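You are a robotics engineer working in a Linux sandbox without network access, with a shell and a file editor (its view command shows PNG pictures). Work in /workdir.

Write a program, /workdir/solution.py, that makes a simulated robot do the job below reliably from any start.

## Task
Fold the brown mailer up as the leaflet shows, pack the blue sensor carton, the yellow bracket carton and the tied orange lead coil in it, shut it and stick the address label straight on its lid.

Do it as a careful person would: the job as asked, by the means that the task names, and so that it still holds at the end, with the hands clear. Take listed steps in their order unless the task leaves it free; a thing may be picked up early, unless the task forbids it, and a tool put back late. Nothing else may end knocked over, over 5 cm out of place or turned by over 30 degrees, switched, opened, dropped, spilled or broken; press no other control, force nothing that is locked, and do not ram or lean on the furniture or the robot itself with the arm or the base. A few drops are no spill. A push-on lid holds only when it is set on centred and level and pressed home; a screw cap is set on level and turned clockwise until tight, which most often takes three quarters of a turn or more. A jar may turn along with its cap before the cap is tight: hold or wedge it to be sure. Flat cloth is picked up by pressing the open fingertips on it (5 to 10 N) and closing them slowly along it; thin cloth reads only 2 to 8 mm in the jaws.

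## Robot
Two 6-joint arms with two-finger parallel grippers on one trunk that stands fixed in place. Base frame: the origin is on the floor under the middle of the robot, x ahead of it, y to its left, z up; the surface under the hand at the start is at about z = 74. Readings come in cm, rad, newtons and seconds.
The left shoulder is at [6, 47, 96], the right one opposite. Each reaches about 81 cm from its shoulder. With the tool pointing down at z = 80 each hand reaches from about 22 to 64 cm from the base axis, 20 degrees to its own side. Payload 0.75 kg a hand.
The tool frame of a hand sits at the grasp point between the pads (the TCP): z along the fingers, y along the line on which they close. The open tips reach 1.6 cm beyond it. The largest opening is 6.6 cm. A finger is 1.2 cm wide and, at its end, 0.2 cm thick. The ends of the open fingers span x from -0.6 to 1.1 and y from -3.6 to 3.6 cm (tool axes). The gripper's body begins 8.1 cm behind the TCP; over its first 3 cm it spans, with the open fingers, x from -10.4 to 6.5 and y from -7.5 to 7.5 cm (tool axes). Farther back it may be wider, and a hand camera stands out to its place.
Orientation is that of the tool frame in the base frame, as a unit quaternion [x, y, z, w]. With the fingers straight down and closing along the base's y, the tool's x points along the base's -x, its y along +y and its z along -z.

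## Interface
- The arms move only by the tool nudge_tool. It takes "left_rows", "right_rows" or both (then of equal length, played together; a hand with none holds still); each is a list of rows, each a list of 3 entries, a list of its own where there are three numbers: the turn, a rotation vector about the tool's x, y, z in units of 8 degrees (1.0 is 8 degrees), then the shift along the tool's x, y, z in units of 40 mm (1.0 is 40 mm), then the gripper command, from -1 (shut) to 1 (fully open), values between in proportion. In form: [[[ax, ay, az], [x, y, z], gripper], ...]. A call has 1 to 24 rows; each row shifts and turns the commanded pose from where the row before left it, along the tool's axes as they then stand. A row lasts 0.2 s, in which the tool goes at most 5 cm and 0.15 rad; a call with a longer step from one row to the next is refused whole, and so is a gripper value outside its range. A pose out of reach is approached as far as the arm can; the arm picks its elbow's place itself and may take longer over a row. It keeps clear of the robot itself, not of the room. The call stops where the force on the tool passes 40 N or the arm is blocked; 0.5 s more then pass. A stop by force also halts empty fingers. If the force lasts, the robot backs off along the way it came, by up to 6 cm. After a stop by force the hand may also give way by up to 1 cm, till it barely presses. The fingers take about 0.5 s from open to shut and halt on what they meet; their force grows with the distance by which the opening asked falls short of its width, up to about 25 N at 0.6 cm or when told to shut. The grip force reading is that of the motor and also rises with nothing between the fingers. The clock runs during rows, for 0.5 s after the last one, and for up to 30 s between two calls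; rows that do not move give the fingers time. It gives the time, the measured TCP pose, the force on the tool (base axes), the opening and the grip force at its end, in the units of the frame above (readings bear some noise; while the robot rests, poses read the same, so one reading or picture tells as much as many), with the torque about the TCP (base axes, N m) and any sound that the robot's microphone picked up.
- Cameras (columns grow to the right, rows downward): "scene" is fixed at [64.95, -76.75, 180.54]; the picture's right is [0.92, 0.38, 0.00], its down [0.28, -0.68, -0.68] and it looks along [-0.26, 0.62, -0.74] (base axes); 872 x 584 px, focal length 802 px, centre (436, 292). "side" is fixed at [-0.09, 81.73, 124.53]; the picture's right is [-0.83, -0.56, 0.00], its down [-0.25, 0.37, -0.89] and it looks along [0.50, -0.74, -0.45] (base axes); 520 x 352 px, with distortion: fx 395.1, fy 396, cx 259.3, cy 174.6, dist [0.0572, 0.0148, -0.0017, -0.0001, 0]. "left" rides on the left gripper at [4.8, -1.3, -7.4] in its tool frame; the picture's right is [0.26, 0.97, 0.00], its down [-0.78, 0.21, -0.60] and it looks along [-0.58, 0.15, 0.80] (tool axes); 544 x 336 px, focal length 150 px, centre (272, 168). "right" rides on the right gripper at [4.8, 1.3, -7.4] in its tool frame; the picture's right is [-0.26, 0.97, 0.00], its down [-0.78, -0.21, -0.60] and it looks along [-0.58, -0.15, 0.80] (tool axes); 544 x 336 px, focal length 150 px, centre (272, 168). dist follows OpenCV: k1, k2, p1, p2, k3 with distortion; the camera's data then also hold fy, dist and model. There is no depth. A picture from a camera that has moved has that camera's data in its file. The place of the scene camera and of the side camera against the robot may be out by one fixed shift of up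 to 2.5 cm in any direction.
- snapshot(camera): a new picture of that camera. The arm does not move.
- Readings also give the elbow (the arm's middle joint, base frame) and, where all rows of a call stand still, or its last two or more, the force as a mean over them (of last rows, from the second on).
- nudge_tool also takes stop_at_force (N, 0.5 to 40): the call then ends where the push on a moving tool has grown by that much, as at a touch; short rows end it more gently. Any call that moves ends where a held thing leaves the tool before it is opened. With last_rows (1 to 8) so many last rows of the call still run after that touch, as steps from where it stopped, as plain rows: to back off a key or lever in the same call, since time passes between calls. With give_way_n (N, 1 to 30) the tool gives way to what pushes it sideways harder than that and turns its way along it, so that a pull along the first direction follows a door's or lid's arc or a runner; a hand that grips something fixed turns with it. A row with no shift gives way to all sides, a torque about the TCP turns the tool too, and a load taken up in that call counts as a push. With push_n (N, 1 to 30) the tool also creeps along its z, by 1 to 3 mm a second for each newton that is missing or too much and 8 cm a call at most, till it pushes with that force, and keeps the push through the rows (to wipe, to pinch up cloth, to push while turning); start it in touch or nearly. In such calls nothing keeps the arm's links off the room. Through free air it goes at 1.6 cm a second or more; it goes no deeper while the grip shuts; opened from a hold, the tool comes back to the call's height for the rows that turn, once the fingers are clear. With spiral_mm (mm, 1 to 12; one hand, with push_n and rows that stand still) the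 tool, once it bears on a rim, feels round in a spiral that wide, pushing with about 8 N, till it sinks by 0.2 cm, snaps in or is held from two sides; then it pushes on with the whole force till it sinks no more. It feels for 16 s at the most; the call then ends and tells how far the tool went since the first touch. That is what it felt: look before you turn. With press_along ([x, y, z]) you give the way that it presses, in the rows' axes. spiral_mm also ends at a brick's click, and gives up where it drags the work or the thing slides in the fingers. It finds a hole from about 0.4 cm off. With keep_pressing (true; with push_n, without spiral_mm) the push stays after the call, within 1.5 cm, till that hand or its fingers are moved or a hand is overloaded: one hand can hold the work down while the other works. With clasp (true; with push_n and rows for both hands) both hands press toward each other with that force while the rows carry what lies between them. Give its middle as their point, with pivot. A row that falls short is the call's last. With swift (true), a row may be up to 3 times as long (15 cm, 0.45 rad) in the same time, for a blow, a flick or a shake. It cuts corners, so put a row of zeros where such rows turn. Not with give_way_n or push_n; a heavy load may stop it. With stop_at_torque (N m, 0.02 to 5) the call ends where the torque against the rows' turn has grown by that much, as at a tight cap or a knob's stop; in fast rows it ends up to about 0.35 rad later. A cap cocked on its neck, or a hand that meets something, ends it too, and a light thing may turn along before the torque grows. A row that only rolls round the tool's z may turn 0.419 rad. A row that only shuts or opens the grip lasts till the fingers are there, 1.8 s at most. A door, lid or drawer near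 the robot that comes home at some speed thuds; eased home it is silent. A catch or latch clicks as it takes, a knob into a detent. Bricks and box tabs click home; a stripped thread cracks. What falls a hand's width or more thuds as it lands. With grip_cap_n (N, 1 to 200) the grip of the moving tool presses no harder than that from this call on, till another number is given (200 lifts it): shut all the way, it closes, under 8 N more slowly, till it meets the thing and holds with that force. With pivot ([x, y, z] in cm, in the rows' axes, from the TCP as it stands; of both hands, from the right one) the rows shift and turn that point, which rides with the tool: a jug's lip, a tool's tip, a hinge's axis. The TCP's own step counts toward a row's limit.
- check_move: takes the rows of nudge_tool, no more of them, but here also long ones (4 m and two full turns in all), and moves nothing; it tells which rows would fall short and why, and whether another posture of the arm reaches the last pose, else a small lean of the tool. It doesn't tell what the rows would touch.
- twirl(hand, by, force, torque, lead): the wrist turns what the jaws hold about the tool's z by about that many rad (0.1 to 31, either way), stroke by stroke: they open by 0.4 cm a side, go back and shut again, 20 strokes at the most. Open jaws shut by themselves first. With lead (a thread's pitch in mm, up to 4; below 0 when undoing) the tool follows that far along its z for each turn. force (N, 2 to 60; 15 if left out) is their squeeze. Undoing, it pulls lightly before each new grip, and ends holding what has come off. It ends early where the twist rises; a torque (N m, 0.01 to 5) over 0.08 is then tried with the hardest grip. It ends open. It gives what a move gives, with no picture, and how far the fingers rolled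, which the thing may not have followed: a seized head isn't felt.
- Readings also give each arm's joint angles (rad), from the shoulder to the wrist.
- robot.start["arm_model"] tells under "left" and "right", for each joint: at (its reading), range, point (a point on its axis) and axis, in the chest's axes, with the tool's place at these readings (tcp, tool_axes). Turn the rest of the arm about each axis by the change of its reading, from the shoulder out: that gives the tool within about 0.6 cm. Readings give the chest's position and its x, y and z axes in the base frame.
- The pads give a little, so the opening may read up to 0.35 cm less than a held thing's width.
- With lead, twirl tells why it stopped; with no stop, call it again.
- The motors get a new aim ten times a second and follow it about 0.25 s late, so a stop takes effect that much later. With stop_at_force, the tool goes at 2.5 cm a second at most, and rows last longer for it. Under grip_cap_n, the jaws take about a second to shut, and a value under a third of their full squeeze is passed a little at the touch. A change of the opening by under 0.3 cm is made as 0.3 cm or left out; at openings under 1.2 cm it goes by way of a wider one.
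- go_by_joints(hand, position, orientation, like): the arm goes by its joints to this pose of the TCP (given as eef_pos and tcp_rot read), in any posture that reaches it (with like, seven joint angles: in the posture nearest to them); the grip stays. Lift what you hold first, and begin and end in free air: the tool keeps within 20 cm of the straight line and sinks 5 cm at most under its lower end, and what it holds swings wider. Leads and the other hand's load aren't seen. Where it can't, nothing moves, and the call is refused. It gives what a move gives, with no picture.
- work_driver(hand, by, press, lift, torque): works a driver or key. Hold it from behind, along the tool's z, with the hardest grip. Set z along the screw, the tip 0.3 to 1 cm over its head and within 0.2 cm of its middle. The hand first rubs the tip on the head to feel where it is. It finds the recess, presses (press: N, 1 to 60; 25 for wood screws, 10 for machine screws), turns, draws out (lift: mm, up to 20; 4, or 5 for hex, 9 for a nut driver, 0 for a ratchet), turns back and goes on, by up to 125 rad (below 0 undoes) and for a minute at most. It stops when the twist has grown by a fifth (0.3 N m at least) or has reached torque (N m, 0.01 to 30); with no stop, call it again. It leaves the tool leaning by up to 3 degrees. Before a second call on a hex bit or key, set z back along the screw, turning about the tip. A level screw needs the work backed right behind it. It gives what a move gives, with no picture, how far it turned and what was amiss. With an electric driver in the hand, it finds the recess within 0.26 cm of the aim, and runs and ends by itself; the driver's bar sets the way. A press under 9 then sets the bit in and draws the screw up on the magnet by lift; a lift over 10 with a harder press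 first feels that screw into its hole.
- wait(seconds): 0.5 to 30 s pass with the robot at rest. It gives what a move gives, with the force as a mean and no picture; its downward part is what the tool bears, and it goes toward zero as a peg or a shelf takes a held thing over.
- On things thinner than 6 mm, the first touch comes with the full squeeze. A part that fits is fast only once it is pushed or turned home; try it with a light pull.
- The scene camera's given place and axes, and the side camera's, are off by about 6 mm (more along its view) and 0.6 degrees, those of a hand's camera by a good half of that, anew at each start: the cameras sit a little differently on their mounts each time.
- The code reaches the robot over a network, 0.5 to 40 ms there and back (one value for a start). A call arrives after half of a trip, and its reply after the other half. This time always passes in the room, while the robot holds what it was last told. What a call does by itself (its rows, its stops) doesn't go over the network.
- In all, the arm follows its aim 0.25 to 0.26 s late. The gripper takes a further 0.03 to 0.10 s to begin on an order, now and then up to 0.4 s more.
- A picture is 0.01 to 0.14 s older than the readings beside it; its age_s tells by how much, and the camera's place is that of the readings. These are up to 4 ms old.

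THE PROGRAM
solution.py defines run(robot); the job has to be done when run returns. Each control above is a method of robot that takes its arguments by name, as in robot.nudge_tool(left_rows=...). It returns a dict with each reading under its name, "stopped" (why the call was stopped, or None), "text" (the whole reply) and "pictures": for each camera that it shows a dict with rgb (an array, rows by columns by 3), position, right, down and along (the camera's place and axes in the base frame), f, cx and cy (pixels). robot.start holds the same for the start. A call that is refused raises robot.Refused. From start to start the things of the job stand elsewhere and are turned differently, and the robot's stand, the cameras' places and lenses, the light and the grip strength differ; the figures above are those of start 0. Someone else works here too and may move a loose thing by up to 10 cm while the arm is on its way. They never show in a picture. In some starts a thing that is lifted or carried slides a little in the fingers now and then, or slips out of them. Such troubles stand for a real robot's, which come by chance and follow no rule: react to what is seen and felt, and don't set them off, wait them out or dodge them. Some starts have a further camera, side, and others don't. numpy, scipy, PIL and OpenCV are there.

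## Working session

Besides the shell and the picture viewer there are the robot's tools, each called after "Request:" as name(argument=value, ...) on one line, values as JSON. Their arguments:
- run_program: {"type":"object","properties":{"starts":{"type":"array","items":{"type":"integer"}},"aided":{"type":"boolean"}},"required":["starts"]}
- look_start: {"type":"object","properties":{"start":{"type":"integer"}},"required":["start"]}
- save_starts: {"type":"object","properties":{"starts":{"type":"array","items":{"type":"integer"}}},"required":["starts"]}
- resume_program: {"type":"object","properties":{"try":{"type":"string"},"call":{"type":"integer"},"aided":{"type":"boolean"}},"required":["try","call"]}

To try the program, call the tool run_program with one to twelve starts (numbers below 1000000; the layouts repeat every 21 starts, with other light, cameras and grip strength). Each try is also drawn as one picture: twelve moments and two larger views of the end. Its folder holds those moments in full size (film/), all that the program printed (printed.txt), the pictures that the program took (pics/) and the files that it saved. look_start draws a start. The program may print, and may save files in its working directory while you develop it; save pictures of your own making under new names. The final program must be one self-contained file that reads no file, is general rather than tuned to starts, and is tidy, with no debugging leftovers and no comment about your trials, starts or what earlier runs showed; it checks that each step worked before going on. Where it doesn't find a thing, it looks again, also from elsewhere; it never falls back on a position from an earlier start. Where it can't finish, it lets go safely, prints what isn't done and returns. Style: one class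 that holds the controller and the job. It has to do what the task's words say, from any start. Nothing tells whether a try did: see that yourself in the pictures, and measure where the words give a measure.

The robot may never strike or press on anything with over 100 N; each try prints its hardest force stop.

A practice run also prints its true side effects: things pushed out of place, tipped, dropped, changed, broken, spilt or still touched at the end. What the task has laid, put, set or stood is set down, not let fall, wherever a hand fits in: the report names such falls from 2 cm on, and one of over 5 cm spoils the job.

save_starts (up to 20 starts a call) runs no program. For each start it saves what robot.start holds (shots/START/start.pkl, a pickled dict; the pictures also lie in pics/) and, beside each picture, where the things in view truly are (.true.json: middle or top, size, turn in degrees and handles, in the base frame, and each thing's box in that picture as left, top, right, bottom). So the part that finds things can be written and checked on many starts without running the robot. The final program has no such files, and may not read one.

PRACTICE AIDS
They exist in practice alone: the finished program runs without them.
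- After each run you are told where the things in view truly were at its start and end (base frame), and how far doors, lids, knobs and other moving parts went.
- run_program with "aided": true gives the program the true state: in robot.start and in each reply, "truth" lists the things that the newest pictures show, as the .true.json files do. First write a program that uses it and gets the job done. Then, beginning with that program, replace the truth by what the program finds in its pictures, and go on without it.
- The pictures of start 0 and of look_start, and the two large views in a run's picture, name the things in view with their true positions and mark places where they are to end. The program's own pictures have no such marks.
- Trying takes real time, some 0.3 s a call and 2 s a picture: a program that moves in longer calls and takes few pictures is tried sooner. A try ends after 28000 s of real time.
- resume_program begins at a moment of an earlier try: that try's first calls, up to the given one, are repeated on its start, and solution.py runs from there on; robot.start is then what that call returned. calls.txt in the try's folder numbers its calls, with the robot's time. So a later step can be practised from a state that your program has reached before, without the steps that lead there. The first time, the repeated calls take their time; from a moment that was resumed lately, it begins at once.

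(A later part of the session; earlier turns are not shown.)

Request:
run_program(starts=[42,43,44,45,46,47,48,49,50,52], aided=true)

```text
start 42: the program ran to its end; ended at 841 s after 472 calls; force stops 0; side effects: none; picture: runs/083_start42/film.png
truly, at the start (base frame, cm): brown mailer middle [39.3, -3.3, 74.1], turned 66.0 degrees; blue sensor carton middle [28.4, 40.9, 74.9], turned 141.0 degrees; brown mailer inside top [38.9, -3.1, 74.3], turned 66.0 degrees; yellow bracket carton middle [53.1, 37.7, 74.9], turned 143.0 degrees; tied orange lead coil middle [55.0, 24.0, 74.8], turned -75.0 degrees; address label middle [43.2, -31.8, 81.5], turned -99.0 degrees; brown mailer left outer wall middle [34.3, -14.5, 74.1], turned to -0.0 degrees (shut 90.0, open 0.0); brown mailer left back ear middle [26.9, -10.3, 74.1], turned to 0.0 degrees (shut 90.0, open 0.0); brown mailer back wall middle [31.5, 0.2, 74.1], turned to -0.0 degrees (shut 90.0, open 0.0); brown mailer left wall top middle [33.0, -17.4, 74.1], turned to 0.0 degrees (shut 90.0, open 0.0); brown mailer left front ear middle [42.3, -17.2, 74.1], turned to -0.0 degrees (shut 90.0, open 0.0); brown mailer front wall middle [47.1, -6.7, 74.1], turned to 0.0 degrees (shut 90.0, open 0.0); brown mailer left inner wall middle [31.7, -20.3, 74.1], turned to 0.0 degrees (shut 90.0, open 0.0); brown mailer left lid wing middle [19.5, -5.8, 74.1], turned to 0.0 degrees (shut 90.0, open 0.0); brown mailer lid middle [23.8, 3.6, 74.1], turned to -0.0 degrees (shut 90.0, open 0.0); brown mailer right back ear middle [36.3, 10.6, 74.1], turned to 0.0 degrees (shut 90.0, open 0.0)
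truly, at the end (base frame, cm): brown mailer middle [40.9, 4.4, 74.1], turned -90.0 degrees; blue sensor carton middle [41.4, 10.0, 75.2], turned 0.0 degrees; brown mailer inside top [41.3, 4.4, 74.3], turned -90.0 degrees; yellow bracket carton middle [42.4, 5.1, 75.2], turned 180.0 degrees; tied orange lead coil middle [39.4, -0.6, 75.1], turned 15.0 degrees; address label middle [41.3, 2.3, 79.9], turned -92.0 degrees; brown mailer left wall top middle [40.9, 13.4, 80.0], turned to 82.2 degrees (shut 90.0, open 0.0); brown mailer left front ear middle [37.7, 13.4, 76.9], turned to 89.5 degrees (shut 90.0, open 0.0); brown mailer left outer wall middle [40.9, 13.8, 77.1], turned to 89.6 degrees (shut 90.0, open 0.0); brown mailer right wall top middle [41.0, -4.6, 80.0], turned to 85.6 degrees (shut 90.0, open 0.0); brown mailer left lid wing middle [40.9, 12.6, 77.6], turned to 88.9 degrees (shut 90.0, open 0.0); brown mailer left inner wall middle [40.9, 13.0, 77.2], turned to 97.0 degrees (shut 90.0, open 0.0); label feeder middle [47.4, -32.4, 77.7], turned -99.0 degrees; brown mailer left back ear middle [44.0, 13.4, 76.9], turned to 89.5 degrees (shut 90.0, open 0.0); brown mailer right front ear middle [37.8, -4.6, 76.9], turned to 89.5 degrees (shut 90.0, open 0.0); brown mailer right outer wall middle [41.0, -4.9, 77.1], turned to 89.5 degrees (shut 90.0, open 0.0)
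truly, parts that move: brown mailer left outer wall turns from 90 (shut) to 0 (open) degrees: -0 at the start, -0.1 to 90.3 on the way, 89.6 at the end; brown mailer left back ear turns from 90 (shut) to 0 (open) degrees: 0 at the start, -72 to 147.5 on the way, 89.5 at the end; brown mailer back wall turns from 90 (shut) to 0 (open) degrees: -0 at the start, -0 to 160.9 on the way, 91.1 at the end; brown mailer left wall top turns from 90 (shut) to 0 (open) degrees: 0 at the start, -0.5 to 98.1 on the way, 82.2 at the end; brown mailer left front ear turns from 90 (shut) to 0 (open) degrees: -0 at the start, -38.5 to 152.9 on the way, 89.5 at the end; brown mailer front wall turns from 90 (shut) to 0 (open) degrees: 0 at the start, 0 to 89.5 on the way, 89.3 at the end; brown mailer left inner wall turns from 90 (shut) to 0 (open) degrees: 0 at the start, 0 to 110.4 on the way, 97 at the end; brown mailer left lid wing turns from 90 (shut) to 0 (open) degrees: 0 at the start, 0 to 94.9 on the way, 88.9 at the end

start 43: the program ran to its end; ended at 838 s after 454 calls; force stops 0; side effects: none; picture: runs/083_start43/film.png
truly, at the start (base frame, cm): brown mailer middle [28.1, 6.6, 74.1], turned -120.0 degrees; blue sensor carton middle [40.8, 36.2, 74.9], turned 136.0 degrees; brown mailer inside top [28.5, 6.4, 74.3], turned -120.0 degrees; yellow bracket carton middle [44.4, 24.5, 74.9], turned 115.0 degrees; tied orange lead coil middle [56.7, 31.4, 74.8], turned 5.0 degrees; address label middle [41.4, -35.2, 81.5], turned -76.0 degrees; brown mailer right back ear middle [29.7, -7.6, 74.1], turned to 0.0 degrees (shut 90.0, open 0.0); brown mailer right outer wall middle [22.0, -4.1, 74.1], turned to -0.0 degrees (shut 90.0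, open 0.0); brown mailer right wall top middle [20.4, -6.9, 74.1], turned to 0.0 degrees (shut 90.0, open 0.0); brown mailer back wall middle [35.5, 2.3, 74.1], turned to -0.0 degrees (shut 90.0, open 0.0); brown mailer right lid wing middle [37.8, -10.9, 74.1], turned to 0.0 degrees (shut 90.0, open 0.0); brown mailer right inner wall middle [18.8, -9.6, 74.1], turned to 0.0 degrees (shut 90.0, open 0.0); brown mailer lid middle [42.8, -1.8, 74.1], turned to -0.0 degrees (shut 90.0, open 0.0); brown mailer right front ear middle [15.1, 0.8, 74.1], turned to -0.0 degrees (shut 90.0, open 0.0); brown mailer left inner wall middle [37.4, 22.8, 74.1], turned to 0.0 degrees (shut 90.0, open 0.0); brown mailer front wall middle [20.7, 10.8, 74.1], turned to 0.0 degrees (shut 90.0, open 0.0)
truly, at the end (base frame, cm): brown mailer middle [41.2, 6.1, 74.1], turned -87.0 degrees; blue sensor carton middle [41.1, 11.7, 75.2], turned -177.0 degrees; brown mailer inside top [41.6, 6.1, 74.3], turned -87.0 degrees; yellow bracket carton middle [42.8, 7.0, 75.2], turned -178.0 degrees; tied orange lead coil middle [39.7, 1.1, 75.1], turned 95.0 degrees; address label middle [41.4, 4.0, 79.9], turned -89.0 degrees; brown mailer left wall top middle [40.6, 15.1, 80.0], turned to 81.9 degrees (shut 90.0, open 0.0); brown mailer left front ear middle [37.4, 14.9, 76.9], turned to 89.5 degrees (shut 90.0, open 0.0); brown mailer left outer wall middle [40.6, 15.4, 77.1], turned to 89.6 degrees (shut 90.0, open 0.0); brown mailer left lid wing middle [40.7, 14.3, 77.6], turned to 88.9 degrees (shut 90.0, open 0.0); brown mailer left inner wall middle [40.6, 14.7, 77.2], turned to 97.3 degrees (shut 90.0, open 0.0); label feeder middle [45.6, -34.2, 77.7], turned -76.0 degrees; brown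 mailer left back ear middle [43.7, 15.3, 76.9], turned to 89.5 degrees (shut 90.0, open 0.0); brown mailer right wall top middle [41.7, -2.9, 79.9], turned to 92.0 degrees (shut 90.0, open 0.0); brown mailer right outer wall middle [41.7, -3.3, 77.1], turned to 89.5 degrees (shut 90.0, open 0.0); brown mailer right lid wing middle [41.7, -2.1, 77.6], turned to 88.9 degrees (shut 90.0, open 0.0)
truly, parts that move: brown mailer right back ear turns from 90 (shut) to 0 (open) degrees: 0 at the start, -74.9 to 149.3 on the way, 89.5 at the end; brown mailer right outer wall turns from 90 (shut) to 0 (open) degrees: -0 at the start, -6.2 to 90.4 on the way, 89.5 at the end; brown mailer right wall top turns from 90 (shut) to 0 (open) degrees: 0 at the start, -0.3 to 99.5 on the way, 92 at the end; brown mailer back wall turns from 90 (shut) to 0 (open) degrees: -0 at the start, -0 to 161.2 on the way, 91.1 at the end; brown mailer right lid wing turns from 90 (shut) to 0 (open) degrees: 0 at the start, 0 to 93.8 on the way, 88.9 at the end; brown mailer right inner wall turns from 90 (shut) to 0 (open) degrees: 0 at the start, 0 to 110 on the way, 87.3 at the end; brown mailer lid turns from 90 (shut) to 0 (open) degrees: -0 at the start, -0.9 to 91.4 on the way, 91.4 at the end; brown mailer right front ear turns from 90 (shut) to 0 (open) degrees: -0 at the start, -33 to 153 on the way, 89.5 at the end

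start 44: the program ran to its end; ended at 842 s after 466 calls; force stops 0; side effects: none; picture: runs/083_start44/film.png
truly, at the start (base frame, cm): brown mailer middle [28.4, -0.5, 74.1], turned -95.0 degrees; blue sensor carton middle [46.9, 26.8, 74.9], turned 80.0 degrees; brown mailer inside top [28.8, -0.5, 74.3], turned -95.0 degrees; yellow bracket carton middle [34.3, 39.0, 74.9], turned -135.0 degrees; tied orange lead coil middle [54.5, 24.2, 74.8], turned -119.0 degrees; address label middle [30.8, -34.5, 81.5], turned -102.0 degrees; brown mailer left inner wall middle [30.1, 18.1, 74.1], turned to 0.0 degrees (shut 90.0, open 0.0); brown mailer left wall top middle [29.8, 15.0, 74.1], turned to 0.0 degrees (shut 90.0, open 0.0); brown mailer back wall middle [36.9, -1.2, 74.1], turned to -0.0 degrees (shut 90.0, open 0.0); brown mailer right outer wall middle [27.3, -12.7, 74.1], turned to -0.0 degrees (shut 90.0, open 0.0); brown mailer front wall middle [19.9, 0.3, 74.1], turned to 0.0 degrees (shut 90.0, open 0.0); brown mailer left back ear middle [37.8, 10.2, 74.1], turned to 0.0 degrees (shut 90.0, open 0.0); brown mailer left outer wall middle [29.5, 11.7, 74.1], turned to -0.0 degrees (shut 90.0, open 0.0); brown mailer right back ear middle [35.7, -12.7, 74.1], turned to 0.0 degrees (shut 90.0, open 0.0); brown mailer right wall top middle [27.0, -15.9, 74.1], turned to 0.0 degrees (shut 90.0, open 0.0); brown mailer right front ear middle [19.0, -11.1, 74.1], turned to -0.0 degrees (shut 90.0, open 0.0)
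truly, at the end (base frame, cm): brown mailer middle [40.7, 5.4, 74.1], turned -91.0 degrees; blue sensor carton middle [41.5, 10.8, 75.2], turned 179.0 degrees; brown mailer inside top [41.1, 5.4, 74.3], turned -91.0 degrees; yellow bracket carton middle [42.4, 5.8, 75.2], turned 0.0 degrees; tied orange lead coil middle [38.8, -0.1, 75.1], turned -43.0 degrees; address label middle [41.2, 3.2, 79.9], turned -93.0 degrees; brown mailer left wall top middle [40.9, 14.4, 80.0], turned to 81.1 degrees (shut 90.0, open 0.0); label feeder middle [35.0, -35.5, 77.7], turned -102.0 degrees; brown mailer left front ear middle [37.7, 14.4, 76.9], turned to 89.5 degrees (shut 90.0, open 0.0); brown mailer left outer wall middle [40.9, 14.7, 77.1], turned to 89.6 degrees (shut 90.0, open 0.0); brown mailer left lid wing middle [41.0, 13.6, 77.6], turned to 88.9 degrees (shut 90.0, open 0.0); brown mailer left inner wall middle [40.9, 14.0, 77.2], turned to 98.1 degrees (shut 90.0, open 0.0); brown mailer right wall top middle [40.5, -3.7, 79.9], turned to 92.8 degrees (shut 90.0, open 0.0); brown mailer left back ear middle [44.0, 14.3, 76.9], turned to 89.5 degrees (shut 90.0, open 0.0); brown mailer right front ear middle [37.3, -3.6, 76.9], turned to 89.5 degrees (shut 90.0, open 0.0); brown mailer right outer wall middle [40.5, -4.0, 77.1], turned to 89.5 degrees (shut 90.0, open 0.0)
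truly, parts that move: brown mailer left inner wall turns from 90 (shut) to 0 (open) degrees: 0 at the start, 0 to 110.2 on the way, 98.1 at the end; brown mailer left wall top turns from 90 (shut) to 0 (open) degrees: 0 at the start, -0.4 to 99 on the way, 81.1 at the end; brown mailer back wall turns from 90 (shut) to 0 (open) degrees: -0 at the start, -0 to 161.3 on the way, 90.9 at the end; brown mailer right outer wall turns from 90 (shut) to 0 (open) degrees: -0 at the start, -7.6 to 90.4 on the way, 89.5 at the end; brown mailer front wall turns from 90 (shut) to 0 (open) degrees: 0 at the start, 0 to 149.6 on the way, 89.4 at the end; brown mailer left back ear turns from 90 (shut) to 0 (open) degrees: 0 at the start, -72.4 to 146.8 on the way, 89.5 at the end; brown mailer left outer wall turns from 90 (shut) to 0 (open) degrees: -0 at the start, -0 to 90.4 on the way, 89.6 at the end; brown mailer right back ear turns from 90 (shut) to 0 (open) degrees: 0 at the start, -75.1 to 147.2 on the way, 89.5 at the end

start 45: the program ran to its end; ended at 957 s after 555 calls; force stops 1, the hardest at 40 N; side effects: none; picture: runs/083_start45/film.png
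truly, at the start (base frame, cm): brown mailer middle [41.2, -1.1, 74.1], turned 37.0 degrees; blue sensor carton middle [43.8, 39.7, 74.9], turned -19.0 degrees; brown mailer inside top [40.9, -0.8, 74.3], turned 37.0 degrees; yellow bracket carton middle [26.4, 31.4, 74.9], turned -159.0 degrees; tied orange lead coil middle [45.8, 26.0, 74.8], turned -19.0 degrees; address label middle [34.9, -35.6, 81.5], turned -73.0 degrees; brown mailer right lid wing middle [39.3, 18.8, 74.1], turned to 0.0 degrees (shut 90.0, open 0.0); brown mailer right back ear middle [45.4, 12.5, 74.1], turned to 0.0 degrees (shut 90.0, open 0.0); brown mailer left wall top middle [28.7, -10.3, 74.1], turned to 0.0 degrees (shut 90.0, open 0.0); brown mailer left outer wall middle [31.3, -8.4, 74.1], turned to -0.0 degrees (shut 90.0, open 0.0); brown mailer left inner wall middle [26.2, -12.2, 74.1], turned to 0.0 degrees (shut 90.0, open 0.0); brown mailer left back ear middle [26.9, -1.2, 74.1], turned to 0.0 degrees (shut 90.0, open 0.0); brown mailer tuck flap middle [26.3, 19.0, 74.1], turned to -0.0 degrees (shut 90.0, open 0.0); brown mailer left front ear middle [37.0, -14.7, 74.1], turned to -0.0 degrees (shut 90.0, open 0.0); brown mailer lid middle [31.1, 12.5, 74.1], turned to -0.0 degrees (shut 90.0, open 0.0); brown mailer right inner wall middle [56.1, 10.1, 74.1], turned to 0.0 degrees (shut 90.0, open 0.0)
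truly, at the end (base frame, cm): brown mailer middle [39.8, 3.9, 74.1], turned -88.0 degrees; blue sensor carton middle [40.0, 9.5, 75.2], turned 176.0 degrees; brown mailer inside top [40.2, 3.9, 74.3], turned -88.0 degrees; yellow bracket carton middle [41.3, 4.3, 75.2], turned 1.0 degrees; tied orange lead coil middle [38.6, -1.1, 75.1], turned 56.0 degrees; address label middle [40.1, 1.7, 79.9], turned -90.0 degrees; label feeder middle [39.0, -34.3, 77.7], turned -73.0 degrees; brown mailer left wall top middle [39.6, 12.9, 80.0], turned to 81.4 degrees (shut 90.0, open 0.0); brown mailer right wall top middle [40.1, -5.2, 79.9], turned to 94.6 degrees (shut 90.0, open 0.0); brown mailer left front ear middle [36.4, 12.8, 76.9], turned to 89.5 degrees (shut 90.0, open 0.0); brown mailer left outer wall middle [39.6, 13.2, 77.1], turned to 89.6 degrees (shut 90.0, open 0.0); brown mailer left lid wing middle [39.6, 12.1, 77.6], turned to 88.9 degrees (shut 90.0, open 0.0); brown mailer right front ear middle [36.9, -5.2, 76.9], turned to 89.5 degrees (shut 90.0, open 0.0); brown mailer left inner wall middle [39.6, 12.5, 77.2], turned to 97.9 degrees (shut 90.0, open 0.0); brown mailer right outer wall middle [40.1, -5.5, 77.1], turned to 89.5 degrees (shut 90.0, open 0.0); brown mailer right lid wing middle [40.1, -4.4, 77.6], turned to 88.9 degrees (shut 90.0, open 0.0)
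truly, parts that move: brown mailer right lid wing turns from 90 (shut) to 0 (open) degrees: 0 at the start, 0 to 103.7 on the way, 88.9 at the end; brown mailer right back ear turns from 90 (shut) to 0 (open) degrees: 0 at the start, -74 to 143.4 on the way, 89.5 at the end; brown mailer left wall top turns from 90 (shut) to 0 (open) degrees: 0 at the start, -0.6 to 98.9 on the way, 81.4 at the end; brown mailer left outer wall turns from 90 (shut) to 0 (open) degrees: -0 at the start, -0.1 to 90.4 on the way, 89.6 at the end; brown mailer left inner wall turns from 90 (shut) to 0 (open) degrees: 0 at the start, -0.1 to 111 on the way, 97.9 at the end; brown mailer left back ear turns from 90 (shut) to 0 (open) degrees: 0 at the start, -71.8 to 143.2 on the way, 89.5 at the end; brown mailer tuck flap turns from 90 (shut) to 0 (open) degrees: -0 at the start, -1 to 108.3 on the way, 88 at the end; brown mailer left front ear turns from 90 (shut) to 0 (open) degrees: -0 at the start, -43.9 to 153.3 on the way, 89.5 at the end

start 46: the program ran to its end; ended at 588 s after 324 calls; force stops 0; side effects: pk sensor is still touched; picture: runs/083_start46/film.png
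truly, at the start (base frame, cm): brown mailer middle [35.2, -10.3, 74.1], turned -16.0 degrees; blue sensor carton middle [40.1, 26.8, 74.9], turned -122.0 degrees; brown mailer inside top [35.3, -9.9, 74.3], turned -16.0 degrees; yellow bracket carton middle [24.9, 23.8, 74.9], turned 37.0 degrees; tied orange lead coil middle [41.9, 36.5, 74.8], turned 47.0 degrees; address label middle [31.3, -39.9, 81.5], turned -71.0 degrees; brown mailer front wall middle [32.9, -18.5, 74.1], turned to 0.0 degrees (shut 90.0, open 0.0); brown mailer left outer wall middle [23.4, -7.0, 74.1], turned to -0.0 degrees (shut 90.0, open 0.0); brown mailer back wall middle [37.5, -2.1, 74.1], turned to -0.0 degrees (shut 90.0, open 0.0); brown mailer left front ear middle [21.9, -15.4, 74.1], turned to -0.0 degrees (shut 90.0, open 0.0); brown mailer tuck flap middle [41.9, 13.7, 74.1], turned to -0.0 degrees (shut 90.0, open 0.0); brown mailer left wall top middle [20.3, -6.2, 74.1], turned to -0.0 degrees (shut 90.0, open 0.0); brown mailer left back ear middle [26.4, 0.9, 74.1], turned to 0.0 degrees (shut 90.0, open 0.0); brown mailer right outer wall middle [47.0, -13.6, 74.1], turned to -0.0 degrees (shut 90.0, open 0.0); brown mailer right front ear middle [44.0, -21.5, 74.1], turned to -0.0 degrees (shut 90.0, open 0.0); brown mailer left lid wing middle [29.8, 8.9, 74.1], turned to 0.0 degrees (shut 90.0, open 0.0)
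truly, at the end (base frame, cm): brown mailer middle [38.9, 2.7, 74.1], turned -90.0 degrees; blue sensor carton middle [38.3, 41.6, 84.2], turned 1.0 degrees; brown mailer inside top [39.3, 2.7, 74.3], turned -90.0 degrees; yellow bracket carton middle [42.4, 58.4, 74.9], turned -109.0 degrees; tied orange lead coil middle [41.8, 47.9, 74.8], turned 163.0 degrees; address label middle [31.3, -39.9, 81.5], turned -71.0 degrees; brown mailer right lid wing middle [44.8, -7.6, 85.5], turned to 0.1 degrees (shut 90.0, open 0.0); brown mailer right wall top middle [39.0, -6.3, 80.0], turned to 80.6 degrees (shut 90.0, open 0.0); label feeder middle [35.3, -38.5, 77.7], turned -71.0 degrees; brown mailer right front ear middle [35.8, -6.3, 77.0], turned to 89.5 degrees (shut 90.0, open 0.0); brown mailer right outer wall middle [39.0, -6.6, 77.1], turned to 89.6 degrees (shut 90.0, open 0.0); brown mailer right inner wall middle [39.0, -5.9, 77.2], turned to 98.6 degrees (shut 90.0, open 0.0); brown mailer right back ear middle [42.2, -6.3, 77.0], turned to 89.5 degrees (shut 90.0, open 0.0); brown mailer tuck flap middle [44.9, 2.8, 93.5], turned to 0.2 degrees (shut 90.0, open 0.0); brown mailer left lid wing middle [44.7, 13.1, 85.5], turned to 0.0 degrees (shut 90.0, open 0.0); brown mailer lid middle [44.8, 2.8, 85.4], turned to -0.2 degrees (shut 90.0, open 0.0)
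truly, parts that move: brown mailer front wall turns from 90 (shut) to 0 (open) degrees: 0 at the start, 0 to 90.1 on the way, 89 at the end; brown mailer left outer wall turns from 90 (shut) to 0 (open) degrees: -0 at the start, -0.3 to 90.4 on the way, 89.6 at the end; brown mailer back wall turns from 90 (shut) to 0 (open) degrees: -0 at the start, -0.1 to 160.9 on the way, 89.2 at the end; brown mailer left front ear turns from 90 (shut) to 0 (open) degrees: -0 at the start, -44.8 to 152.9 on the way, 89.5 at the end; brown mailer tuck flap turns from 90 (shut) to 0 (open) degrees: -0 at the start, -0 to 0.3 on the way, 0.2 at the end; brown mailer left wall top turns from 90 (shut) to 0 (open) degrees: -0 at the start, -0.4 to 99 on the way, 80.5 at the end; brown mailer left back ear turns from 90 (shut) to 0 (open) degrees: 0 at the start, -72.9 to 143.3 on the way, 89.5 at the end; brown mailer right outer wall turns from 90 (shut) to 0 (open) degrees: -0 at the start, -5 to 90.4 on the way, 89.6 at the end

start 47: the program ran to its end; ended at 848 s after 468 calls; force stops 0; side effects: none; picture: runs/083_start47/film.png
truly, at the start (base frame, cm): brown mailer middle [40.8, -11.2, 74.1], turned -16.0 degrees; blue sensor carton middle [58.3, 40.4, 74.9], turned -104.0 degrees; brown mailer inside top [40.9, -10.8, 74.3], turned -16.0 degrees; yellow bracket carton middle [45.6, 24.3, 74.9], turned -60.0 degrees; tied orange lead coil middle [56.2, 21.6, 74.8], turned -106.0 degrees; address label middle [47.0, -37.1, 81.5], turned -84.0 degrees; brown mailer left lid wing middle [35.6, 8.0, 74.1], turned to 0.0 degrees (shut 90.0, open 0.0); brown mailer left back ear middle [32.1, 0.0, 74.1], turned to 0.0 degrees (shut 90.0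, open 0.0); brown mailer tuck flap middle [47.7, 12.8, 74.1], turned to -0.0 degrees (shut 90.0, open 0.0); brown mailer lid middle [45.5, 5.1, 74.1], turned to -0.0 degrees (shut 90.0, open 0.0); brown mailer left outer wall middle [29.1, -7.9, 74.1], turned to -0.0 degrees (shut 90.0, open 0.0); brown mailer left front ear middle [27.5, -16.2, 74.1], turned to -0.0 degrees (shut 90.0, open 0.0); brown mailer left wall top middle [25.9, -7.0, 74.1], turned to -0.0 degrees (shut 90.0, open 0.0); brown mailer front wall middle [38.5, -19.4, 74.1], turned to 0.0 degrees (shut 90.0, open 0.0); brown mailer left inner wall middle [22.9, -6.1, 74.1], turned to -0.0 degrees (shut 90.0, open 0.0); brown mailer back wall middle [43.2, -3.0, 74.1], turned to -0.0 degrees (shut 90.0, open 0.0)
truly, at the end (base frame, cm): brown mailer middle [41.1, 3.7, 74.1], turned -92.0 degrees; blue sensor carton middle [41.9, 9.5, 75.2], turned 178.0 degrees; brown mailer inside top [41.5, 3.7, 74.3], turned -92.0 degrees; yellow bracket carton middle [42.7, 4.4, 75.2], turned -1.0 degrees; tied orange lead coil middle [39.8, -1.1, 75.1], turned -8.0 degrees; address label middle [41.7, 1.4, 79.9], turned -93.0 degrees; brown mailer left wall top middle [41.3, 12.7, 80.0], turned to 80.7 degrees (shut 90.0, open 0.0); brown mailer left front ear middle [38.1, 12.8, 76.9], turned to 89.5 degrees (shut 90.0, open 0.0); brown mailer right wall top middle [40.8, -5.3, 79.9], turned to 92.9 degrees (shut 90.0, open 0.0); brown mailer left outer wall middle [41.3, 13.0, 77.1], turned to 89.6 degrees (shut 90.0, open 0.0); brown mailer left lid wing middle [41.4, 11.9, 77.6], turned to 88.9 degrees (shut 90.0, open 0.0); brown mailer left inner wall middle [41.3, 12.3, 77.2], turned to 98.5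 degrees (shut 90.0, open 0.0); brown mailer right front ear middle [37.6, -5.2, 76.9], turned to 89.5 degrees (shut 90.0, open 0.0); brown mailer right outer wall middle [40.8, -5.7, 77.1], turned to 89.5 degrees (shut 90.0, open 0.0); brown mailer left back ear middle [44.4, 12.6, 76.9], turned to 89.5 degrees (shut 90.0, open 0.0); brown mailer right lid wing middle [40.9, -4.5, 77.6], turned to 88.9 degrees (shut 90.0, open 0.0)
truly, parts that move: brown mailer left lid wing turns from 90 (shut) to 0 (open) degrees: 0 at the start, 0 to 94.3 on the way, 88.9 at the end; brown mailer left back ear turns from 90 (shut) to 0 (open) degrees: 0 at the start, -72.5 to 145.1 on the way, 89.5 at the end; brown mailer tuck flap turns from 90 (shut) to 0 (open) degrees: -0 at the start, -0.2 to 110 on the way, 88 at the end; brown mailer lid turns from 90 (shut) to 0 (open) degrees: -0 at the start, -1.6 to 91.5 on the way, 91.5 at the end; brown mailer left outer wall turns from 90 (shut) to 0 (open) degrees: -0 at the start, -0.1 to 90.4 on the way, 89.6 at the end; brown mailer left front ear turns from 90 (shut) to 0 (open) degrees: -0 at the start, -42.9 to 157.8 on the way, 89.5 at the end; brown mailer left wall top turns from 90 (shut) to 0 (open) degrees: -0 at the start, -0.4 to 99.3 on the way, 80.7 at the end; brown mailer front wall turns from 90 (shut) to 0 (open) degrees: 0 at the start, 0 to 89.5 on the way, 89.4 at the end

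start 48: the program ran to its end; ended at 873 s after 474 calls; force stops 0; side effects: none; picture: runs/083_start48/film.png
truly, at the start (base frame, cm): brown mailer middle [33.7, -5.8, 74.1], turned -97.0 degrees; blue sensor carton middle [43.8, 23.5, 74.9], turned -107.0 degrees; brown mailer inside top [34.1, -5.9, 74.3], turned -97.0 degrees; yellow bracket carton middle [54.9, 23.2, 74.9], turned 51.0 degrees; tied orange lead coil middle [35.3, 25.4, 74.8], turned -4.0 degrees; address label middle [48.7, -37.6, 81.5], turned -74.0 degrees; brown mailer right outer wall middle [32.2, -18.0, 74.1], turned to -0.0 degrees (shut 90.0, open 0.0); brown mailer right wall top middle [31.8, -21.2, 74.1], turned to 0.0 degrees (shut 90.0, open 0.0); brown mailer right back ear middle [40.6, -18.3, 74.1], turned to 0.0 degrees (shut 90.0, open 0.0); brown mailer right front ear middle [23.9, -16.1, 74.1], turned to -0.0 degrees (shut 90.0, open 0.0); brown mailer back wall middle [42.2, -6.9, 74.1], turned to -0.0 degrees (shut 90.0, open 0.0); brown mailer front wall middle [25.3, -4.7, 74.1], turned to 0.0 degrees (shut 90.0, open 0.0); brown mailer right inner wall middle [31.4, -24.3, 74.1], turned to 0.0 degrees (shut 90.0, open 0.0); brown mailer right lid wing middle [49.3, -18.2, 74.1], turned to 0.0 degrees (shut 90.0, open 0.0); brown mailer lid middle [50.6, -8.0, 74.1], turned to -0.0 degrees (shut 90.0, open 0.0); brown mailer left outer wall middle [35.3, 6.3, 74.1], turned to -0.0 degrees (shut 90.0, open 0.0)
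truly, at the end (base frame, cm): brown mailer middle [41.4, 3.6, 74.1], turned -90.0 degrees; blue sensor carton middle [41.8, 9.2, 75.2], turned 0.0 degrees; brown mailer inside top [41.8, 3.6, 74.3], turned -90.0 degrees; yellow bracket carton middle [43.1, 4.5, 75.2], turned 178.0 degrees; tied orange lead coil middle [39.8, -1.2, 75.1], turned 91.0 degrees; address label middle [41.9, 1.7, 79.9], turned -91.0 degrees; brown mailer left wall top middle [41.5, 12.6, 80.0], turned to 80.3 degrees (shut 90.0, open 0.0); brown mailer right wall top middle [41.4, -5.5, 79.9], turned to 91.9 degrees (shut 90.0, open 0.0); brown mailer left front ear middle [38.3, 12.6, 76.9], turned to 89.5 degrees (shut 90.0, open 0.0); brown mailer left outer wall middle [41.5, 12.9, 77.1], turned to 89.6 degrees (shut 90.0, open 0.0); brown mailer right front ear middle [38.2, -5.4, 76.9], turned to 89.5 degrees (shut 90.0, open 0.0); brown mailer left lid wing middle [41.5, 11.8, 77.6], turned to 88.9 degrees (shut 90.0, open 0.0); brown mailer left inner wall middle [41.5, 12.2, 77.2], turned to 98.9 degrees (shut 90.0, open 0.0); brown mailer right outer wall middle [41.4, -5.8, 77.1], turned to 89.5 degrees (shut 90.0, open 0.0); brown mailer right lid wing middle [41.4, -4.7, 77.6], turned to 88.9 degrees (shut 90.0, open 0.0); brown mailer right inner wall middle [41.4, -5.1, 77.1], turned to 87.4 degrees (shut 90.0, open 0.0)
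truly, parts that move: brown mailer right outer wall turns from 90 (shut) to 0 (open) degrees: -0 at the start, -4.7 to 90.4 on the way, 89.5 at the end; brown mailer right wall top turns from 90 (shut) to 0 (open) degrees: 0 at the start, -0.6 to 99.7 on the way, 91.9 at the end; brown mailer right back ear turns from 90 (shut) to 0 (open) degrees: 0 at the start, -72.3 to 146.9 on the way, 89.5 at the end; brown mailer right front ear turns from 90 (shut) to 0 (open) degrees: -0 at the start, -31 to 150.4 on the way, 89.5 at the end; brown mailer back wall turns from 90 (shut) to 0 (open) degrees: -0 at the start, -0 to 160.4 on the way, 91 at the end; brown mailer front wall turns from 90 (shut) to 0 (open) degrees: 0 at the start, 0 to 89.9 on the way, 89.3 at the end; brown mailer right inner wall turns from 90 (shut) to 0 (open) degrees: 0 at the start, 0 to 106 on the way, 87.4 at the end; brown mailer right lid wing turns from 90 (shut) to 0 (open) degrees: 0 at the start, -2.5 to 94.9 on the way, 88.9 at the end

start 49: the program ran to its end; ended at 845 s after 465 calls; force stops 0; side effects: none; picture: runs/083_start49/film.png
truly, at the start (base frame, cm): brown mailer middle [37.7, -5.7, 74.1], turned -111.0 degrees; blue sensor carton middle [66.7, 36.6, 74.9], turned 103.0 degrees; brown mailer inside top [38.1, -5.8, 74.3], turned -111.0 degrees; yellow bracket carton middle [36.2, 25.1, 74.9], turned -84.0 degrees; tied orange lead coil middle [58.0, 23.5, 74.8], turned 89.0 degrees; address label middle [51.3, -37.9, 81.5], turned -57.0 degrees; brown mailer front wall middle [29.8, -2.6, 74.1], turned to 0.0 degrees (shut 90.0, open 0.0); brown mailer right outer wall middle [33.2, -17.1, 74.1], turned to -0.0 degrees (shut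 90.0, open 0.0); brown mailer right front ear middle [25.7, -13.3, 74.1], turned to -0.0 degrees (shut 90.0, open 0.0); brown mailer left inner wall middle [44.5, 11.7, 74.1], turned to 0.0 degrees (shut 90.0, open 0.0); brown mailer back wall middle [45.7, -8.8, 74.1], turned to -0.0 degrees (shut 90.0, open 0.0); brown mailer right wall top middle [32.0, -20.1, 74.1], turned to 0.0 degrees (shut 90.0, open 0.0); brown mailer left wall top middle [43.3, 8.7, 74.1], turned to 0.0 degrees (shut 90.0, open 0.0); brown mailer right back ear middle [41.3, -19.4, 74.1], turned to 0.0 degrees (shut 90.0, open 0.0); brown mailer left front ear middle [34.0, 8.1, 74.1], turned to -0.0 degrees (shut 90.0, open 0.0); brown mailer left outer wall middle [42.2, 5.7, 74.1], turned to -0.0 degrees (shut 90.0, open 0.0)
truly, at the end (base frame, cm): brown mailer middle [41.7, 3.6, 74.1], turned -89.0 degrees; blue sensor carton middle [42.3, 9.2, 75.2], turned -178.0 degrees; brown mailer inside top [42.1, 3.6, 74.3], turned -89.0 degrees; yellow bracket carton middle [43.5, 4.2, 75.2], turned 3.0 degrees; tied orange lead coil middle [40.2, -1.3, 75.1], turned 166.0 degrees; address label middle [41.8, 1.5, 79.9], turned -91.0 degrees; brown mailer left wall top middle [41.6, 12.6, 80.0], turned to 81.0 degrees (shut 90.0, open 0.0); brown mailer left front ear middle [38.5, 12.6, 76.9], turned to 89.5 degrees (shut 90.0, open 0.0); brown mailer right wall top middle [41.8, -5.4, 79.9], turned to 93.0 degrees (shut 90.0, open 0.0); brown mailer left outer wall middle [41.6, 13.0, 77.1], turned to 89.6 degrees (shut 90.0, open 0.0); brown mailer left lid wing middle [41.7, 11.9, 77.6], turned to 88.9 degrees (shut 90.0, open 0.0); brown mailer left inner wall middle [41.7, 12.3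, 77.2], turned to 98.3 degrees (shut 90.0, open 0.0); brown mailer right front ear middle [38.6, -5.4, 76.9], turned to 89.5 degrees (shut 90.0, open 0.0); brown mailer right outer wall middle [41.8, -5.7, 77.1], turned to 89.5 degrees (shut 90.0, open 0.0); brown mailer left back ear middle [44.8, 12.7, 76.9], turned to 89.5 degrees (shut 90.0, open 0.0); brown mailer right lid wing middle [41.9, -4.6, 77.6], turned to 88.9 degrees (shut 90.0, open 0.0)
truly, parts that move: brown mailer front wall turns from 90 (shut) to 0 (open) degrees: 0 at the start, 0 to 149.5 on the way, 89.4 at the end; brown mailer right outer wall turns from 90 (shut) to 0 (open) degrees: -0 at the start, -7.2 to 90.4 on the way, 89.5 at the end; brown mailer right front ear turns from 90 (shut) to 0 (open) degrees: -0 at the start, -32.7 to 152.8 on the way, 89.5 at the end; brown mailer left inner wall turns from 90 (shut) to 0 (open) degrees: 0 at the start, 0 to 111.1 on the way, 98.3 at the end; brown mailer back wall turns from 90 (shut) to 0 (open) degrees: -0 at the start, -0 to 160.8 on the way, 90.9 at the end; brown mailer right wall top turns from 90 (shut) to 0 (open) degrees: 0 at the start, -0.3 to 99.5 on the way, 93 at the end; brown mailer left wall top turns from 90 (shut) to 0 (open) degrees: 0 at the start, -0.4 to 98.8 on the way, 81 at the end; brown mailer right back ear turns from 90 (shut) to 0 (open) degrees: 0 at the start, -73.7 to 149.2 on the way, 89.5 at the end

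start 50: the program ran to its end; ended at 654 s after 378 calls; force stops 0; side effects: pk sensor is still touched; picture: runs/083_start50/film.png
truly, at the start (base frame, cm): brown mailer middle [43.7, 4.2, 74.1], turned 131.0 degrees; blue sensor carton middle [34.3, 42.3, 74.9], turned -66.0 degrees; brown mailer inside top [43.4, 3.9, 74.3], turned 131.0 degrees; yellow bracket carton middle [37.7, 27.5, 74.9], turned 40.0 degrees; tied orange lead coil middle [60.7, 24.9, 74.8], turned -113.0 degrees; address label middle [46.5, -34.1, 81.5], turned -91.0 degrees; brown mailer lid middle [30.9, -6.9, 74.1], turned to -0.0 degrees (shut 90.0, open 0.0); brown mailer right lid wing middle [24.0, 0.9, 74.1], turned to 0.0 degrees (shut 90.0, open 0.0); brown mailer tuck flap middle [24.8, -12.1, 74.1], turned to -0.0 degrees (shut 90.0, open 0.0); brown mailer right front ear middle [42.6, 18.4, 74.1], turned to -0.0 degrees (shut 90.0, open 0.0); brown mailer right inner wall middle [31.5, 18.3, 74.1], turned to 0.0 degrees (shut 90.0, open 0.0); brown mailer back wall middle [37.2, -1.4, 74.1], turned to -0.0 degrees (shut 90.0, open 0.0); brown mailer right wall top middle [33.6, 15.9, 74.1], turned to 0.0 degrees (shut 90.0, open 0.0); brown mailer right back ear middle [29.8, 7.4, 74.1], turned to 0.0 degrees (shut 90.0, open 0.0); brown mailer right outer wall middle [35.7, 13.5, 74.1], turned to -0.0 degrees (shut 90.0, open 0.0); brown mailer left lid wing middle [37.5, -14.7, 74.1], turned to 0.0 degrees (shut 90.0, open 0.0)
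truly, at the end (base frame, cm): brown mailer middle [39.5, 3.2, 74.1], turned -89.0 degrees; blue sensor carton middle [38.1, 42.4, 84.1], turned -178.0 degrees; brown mailer inside top [39.9, 3.2, 74.3], turned -89.0 degrees; yellow bracket carton middle [41.9, 58.4, 74.9], turned 71.0 degrees; tied orange lead coil middle [49.2, 48.5, 74.8], turned 1.0 degrees; address label middle [46.5, -34.1, 81.5], turned -91.0 degrees; brown mailer right lid wing middle [45.5, -7.1, 85.5], turned to 0.1 degrees (shut 90.0, open 0.0); brown mailer right wall top middle [39.7, -5.9, 80.0], turned to 80.6 degrees (shut 90.0, open 0.0); brown mailer right front ear middle [36.5, -5.9, 77.0], turned to 89.5 degrees (shut 90.0, open 0.0); brown mailer right outer wall middle [39.7, -6.2, 77.1], turned to 89.6 degrees (shut 90.0, open 0.0); brown mailer right inner wall middle [39.7, -5.5, 77.2], turned to 98.6 degrees (shut 90.0, open 0.0); brown mailer right back ear middle [42.9, -5.8, 76.9], turned to 89.5 degrees (shut 90.0, open 0.0); brown mailer tuck flap middle [45.5, 3.3, 93.5], turned to -0.0 degrees (shut 90.0, open 0.0); label feeder middle [50.8, -34.1, 77.7], turned -91.0 degrees; brown mailer lid middle [45.3, 3.3, 85.4], turned to -0.5 degrees (shut 90.0, open 0.0); brown mailer left lid wing middle [45.1, 13.6, 85.5], turned to 0.2 degrees (shut 90.0, open 0.0)
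truly, parts that move: brown mailer lid turns from 90 (shut) to 0 (open) degrees: -0 at the start, -1 to 0.1 on the way, -0.5 at the end; brown mailer right lid wing turns from 90 (shut) to 0 (open) degrees: 0 at the start, 0 to 0.1 on the way, 0.1 at the end; brown mailer tuck flap turns from 90 (shut) to 0 (open) degrees: -0 at the start, -0 to -0 on the way, -0 at the end; brown mailer right front ear turns from 90 (shut) to 0 (open) degrees: -0 at the start, -36 to 154 on the way, 89.5 at the end; brown mailer right inner wall turns from 90 (shut) to 0 (open) degrees: 0 at the start, 0 to 108.9 on the way, 98.6 at the end; brown mailer back wall turns from 90 (shut) to 0 (open) degrees: -0 at the start, -0.1 to 161 on the way, 89.4 at the end; brown mailer right wall top turns from 90 (shut) to 0 (open) degrees: 0 at the start, -0.2 to 99.6 on the way, 80.6 at the end; brown mailer right back ear turns from 90 (shut) to 0 (open) degrees: 0 at the start, -74.1 to 146.8 on the way, 89.5 at the end

start 52: the program ran to its end; ended at 898 s after 527 calls; force stops 2, the hardest at 48 N; side effects: none; picture: runs/083_start52/film.png
truly, at the start (base frame, cm): brown mailer middle [40.4, 5.2, 74.1], turned 86.0 degrees; blue sensor carton middle [60.1, 41.3, 74.9], turned -38.0 degrees; brown mailer inside top [40.0, 5.2, 74.3], turned 86.0 degrees; yellow bracket carton middle [45.6, 39.3, 74.9], turned -128.0 degrees; tied orange lead coil middle [53.1, 30.8, 74.8], turned 115.0 degrees; address label middle [50.1, -38.3, 81.5], turned -68.0 degrees; brown mailer right inner wall middle [41.8, 23.8, 74.1], turned to 0.0 degrees (shut 90.0, open 0.0); brown mailer right wall top middle [41.6, 20.7, 74.1], turned to 0.0 degrees (shut 90.0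, open 0.0); brown mailer left back ear middle [31.1, -5.6, 74.1], turned to 0.0 degrees (shut 90.0, open 0.0); brown mailer left lid wing middle [22.6, -3.8, 74.1], turned to 0.0 degrees (shut 90.0, open 0.0); brown mailer right back ear middle [32.9, 17.3, 74.1], turned to 0.0 degrees (shut 90.0, open 0.0); brown mailer right outer wall middle [41.3, 17.4, 74.1], turned to -0.0 degrees (shut 90.0, open 0.0); brown mailer back wall middle [31.9, 5.9, 74.1], turned to -0.0 degrees (shut 90.0, open 0.0); brown mailer left outer wall middle [39.5, -7.0, 74.1], turned to -0.0 degrees (shut 90.0, open 0.0); brown mailer lid middle [23.5, 6.5, 74.1], turned to -0.0 degrees (shut 90.0, open 0.0); brown mailer left wall top middle [39.2, -10.2, 74.1], turned to 0.0 degrees (shut 90.0, open 0.0)
truly, at the end (base frame, cm): brown mailer middle [40.6, 3.7, 74.1], turned -89.0 degrees; blue sensor carton middle [41.3, 9.0, 75.2], turned 0.0 degrees; brown mailer inside top [41.0, 3.7, 74.3], turned -89.0 degrees; yellow bracket carton middle [42.5, 4.5, 75.2], turned 179.0 degrees; tied orange lead coil middle [39.3, -1.0, 75.1], turned 112.0 degrees; address label middle [40.9, 1.7, 79.9], turned -91.0 degrees; brown mailer left wall top middle [40.4, 12.7, 80.0], turned to 80.9 degrees (shut 90.0, open 0.0); brown mailer right wall top middle [40.8, -5.3, 79.9], turned to 93.6 degrees (shut 90.0, open 0.0); brown mailer left front ear middle [37.2, 12.6, 76.9], turned to 89.5 degrees (shut 90.0, open 0.0); brown mailer left outer wall middle [40.4, 13.0, 77.1], turned to 89.6 degrees (shut 90.0, open 0.0); brown mailer right front ear middle [37.6, -5.4, 76.9], turned to 89.5 degrees (shut 90.0, open 0.0); brown mailer left lid wing middle [40.5, 11.9, 77.6], turned to 88.9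 degrees (shut 90.0, open 0.0); brown mailer left inner wall middle [40.4, 12.3, 77.2], turned to 98.3 degrees (shut 90.0, open 0.0); brown mailer right outer wall middle [40.8, -5.6, 77.1], turned to 89.5 degrees (shut 90.0, open 0.0); brown mailer right lid wing middle [40.8, -4.5, 77.6], turned to 88.9 degrees (shut 90.0, open 0.0); brown mailer right inner wall middle [40.8, -4.9, 77.1], turned to 85.7 degrees (shut 90.0, open 0.0)
truly, parts that move: brown mailer right inner wall turns from 90 (shut) to 0 (open) degrees: 0 at the start, 0 to 108.8 on the way, 85.7 at the end; brown mailer right wall top turns from 90 (shut) to 0 (open) degrees: 0 at the start, -0.3 to 99.1 on the way, 93.6 at the end; brown mailer left back ear turns from 90 (shut) to 0 (open) degrees: 0 at the start, -72.2 to 146.8 on the way, 89.5 at the end; brown mailer left lid wing turns from 90 (shut) to 0 (open) degrees: 0 at the start, -0.8 to 94.9 on the way, 88.9 at the end; brown mailer right back ear turns from 90 (shut) to 0 (open) degrees: 0 at the start, -72.6 to 149.3 on the way, 89.5 at the end; brown mailer right outer wall turns from 90 (shut) to 0 (open) degrees: -0 at the start, -3.7 to 90.4 on the way, 89.5 at the end; brown mailer back wall turns from 90 (shut) to 0 (open) degrees: -0 at the start, -0 to 160.5 on the way, 91 at the end; brown mailer left outer wall turns from 90 (shut) to 0 (open) degrees: -0 at the start, -0 to 90.4 on the way, 89.6 at the end
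```

```bash
cd /workdir; ./S 083; python3 /tmp/scan.py 083 | cut -c1-200
```

```text
== 083_start42 ## 12 stick the label on | DONE end t=841 calls 472  BAD=1 stops=0
== 083_start43 ## 12 stick the label on | DONE end t=838 calls 454  BAD=2 stops=0
== 083_start44 ## 12 stick the label on | DONE end t=842 calls 466  BAD=0 stops=0
== 083_start45 ## 12 stick the label on | DONE end t=957 calls 555  BAD=2 stops=2
== 083_start46 ## 9 pack the goods | end t=588 calls 324  BAD=3 stops=0
EXC 1765:experiment 1582:pack_goods 1412:pack 1394:stow raise RuntimeError(f'the {name} could not be lowered into the mailer') RuntimeError: the blue sensor carton could not be lowered into the mailer
== 083_start47 ## 12 stick the label on | DONE end t=848 calls 468  BAD=1 stops=0
== 083_start48 ## 12 stick the label on | DONE end t=873 calls 474  BAD=1 stops=0
== 083_start49 ## 12 stick the label on | DONE end t=845 calls 465  BAD=1 stops=0
== 083_start50 ## 9 pack the goods | end t=654 calls 378  BAD=3 stops=1
EXC 1765:experiment 1582:pack_goods 1412:pack 1394:stow raise RuntimeError(f'the {name} could not be lowered into the mailer') RuntimeError: the blue sensor carton could not be lowered into the mailer
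== 083_start52 ## 12 stick the label on | DONE end t=898 calls 527  BAD=3 stops=3
083_start42 ['389 brown ma [39.6  3.3]->[41.8  2.7]', '396 brown ma [41.8  2.7]->[40.1  3.7]'] slips []
083_start43 ['296 blue sen [39.8  8.3]->[37.  42.8]'] slips []
083_start44 [] slips []
083_start45 ['27 blue sen [43.8 39.7]->[39.4 42. ]', '31 blue sen [39.4 42. ]->[35.9 43.8]'] slips []
083_start46 ['311 blue sen [39.5  7. ]->[38.3 41.6]', '317 blue sen [39.6  7. ]->[38.3 41.4]', '323 blue sen [39.5  7. ]->[38.3 41.6]'] slips []
083_start47 ['385 brown ma [40.2  2.6]->[41.8  2.4]'] slips []
083_start48 ['383 brown ma [39.3  3.1]->[42.2  2.6]', '392 brown ma [42.2  2.6]->[40.3  3.2]'] slips []
083_start49 ['28 blue sen [66.7 36.6]->[60.1 42. ]'] slips []
083_start50 ['365 blue sen [40.4  7.5]->[38.  42.2]', '371 blue sen [40.3  7.6]->[38.1 42.4]', '377 blue sen [40.4  7.5]->[38.1 42.4]'] slips [51]
083_start52 [] slips [466]
```

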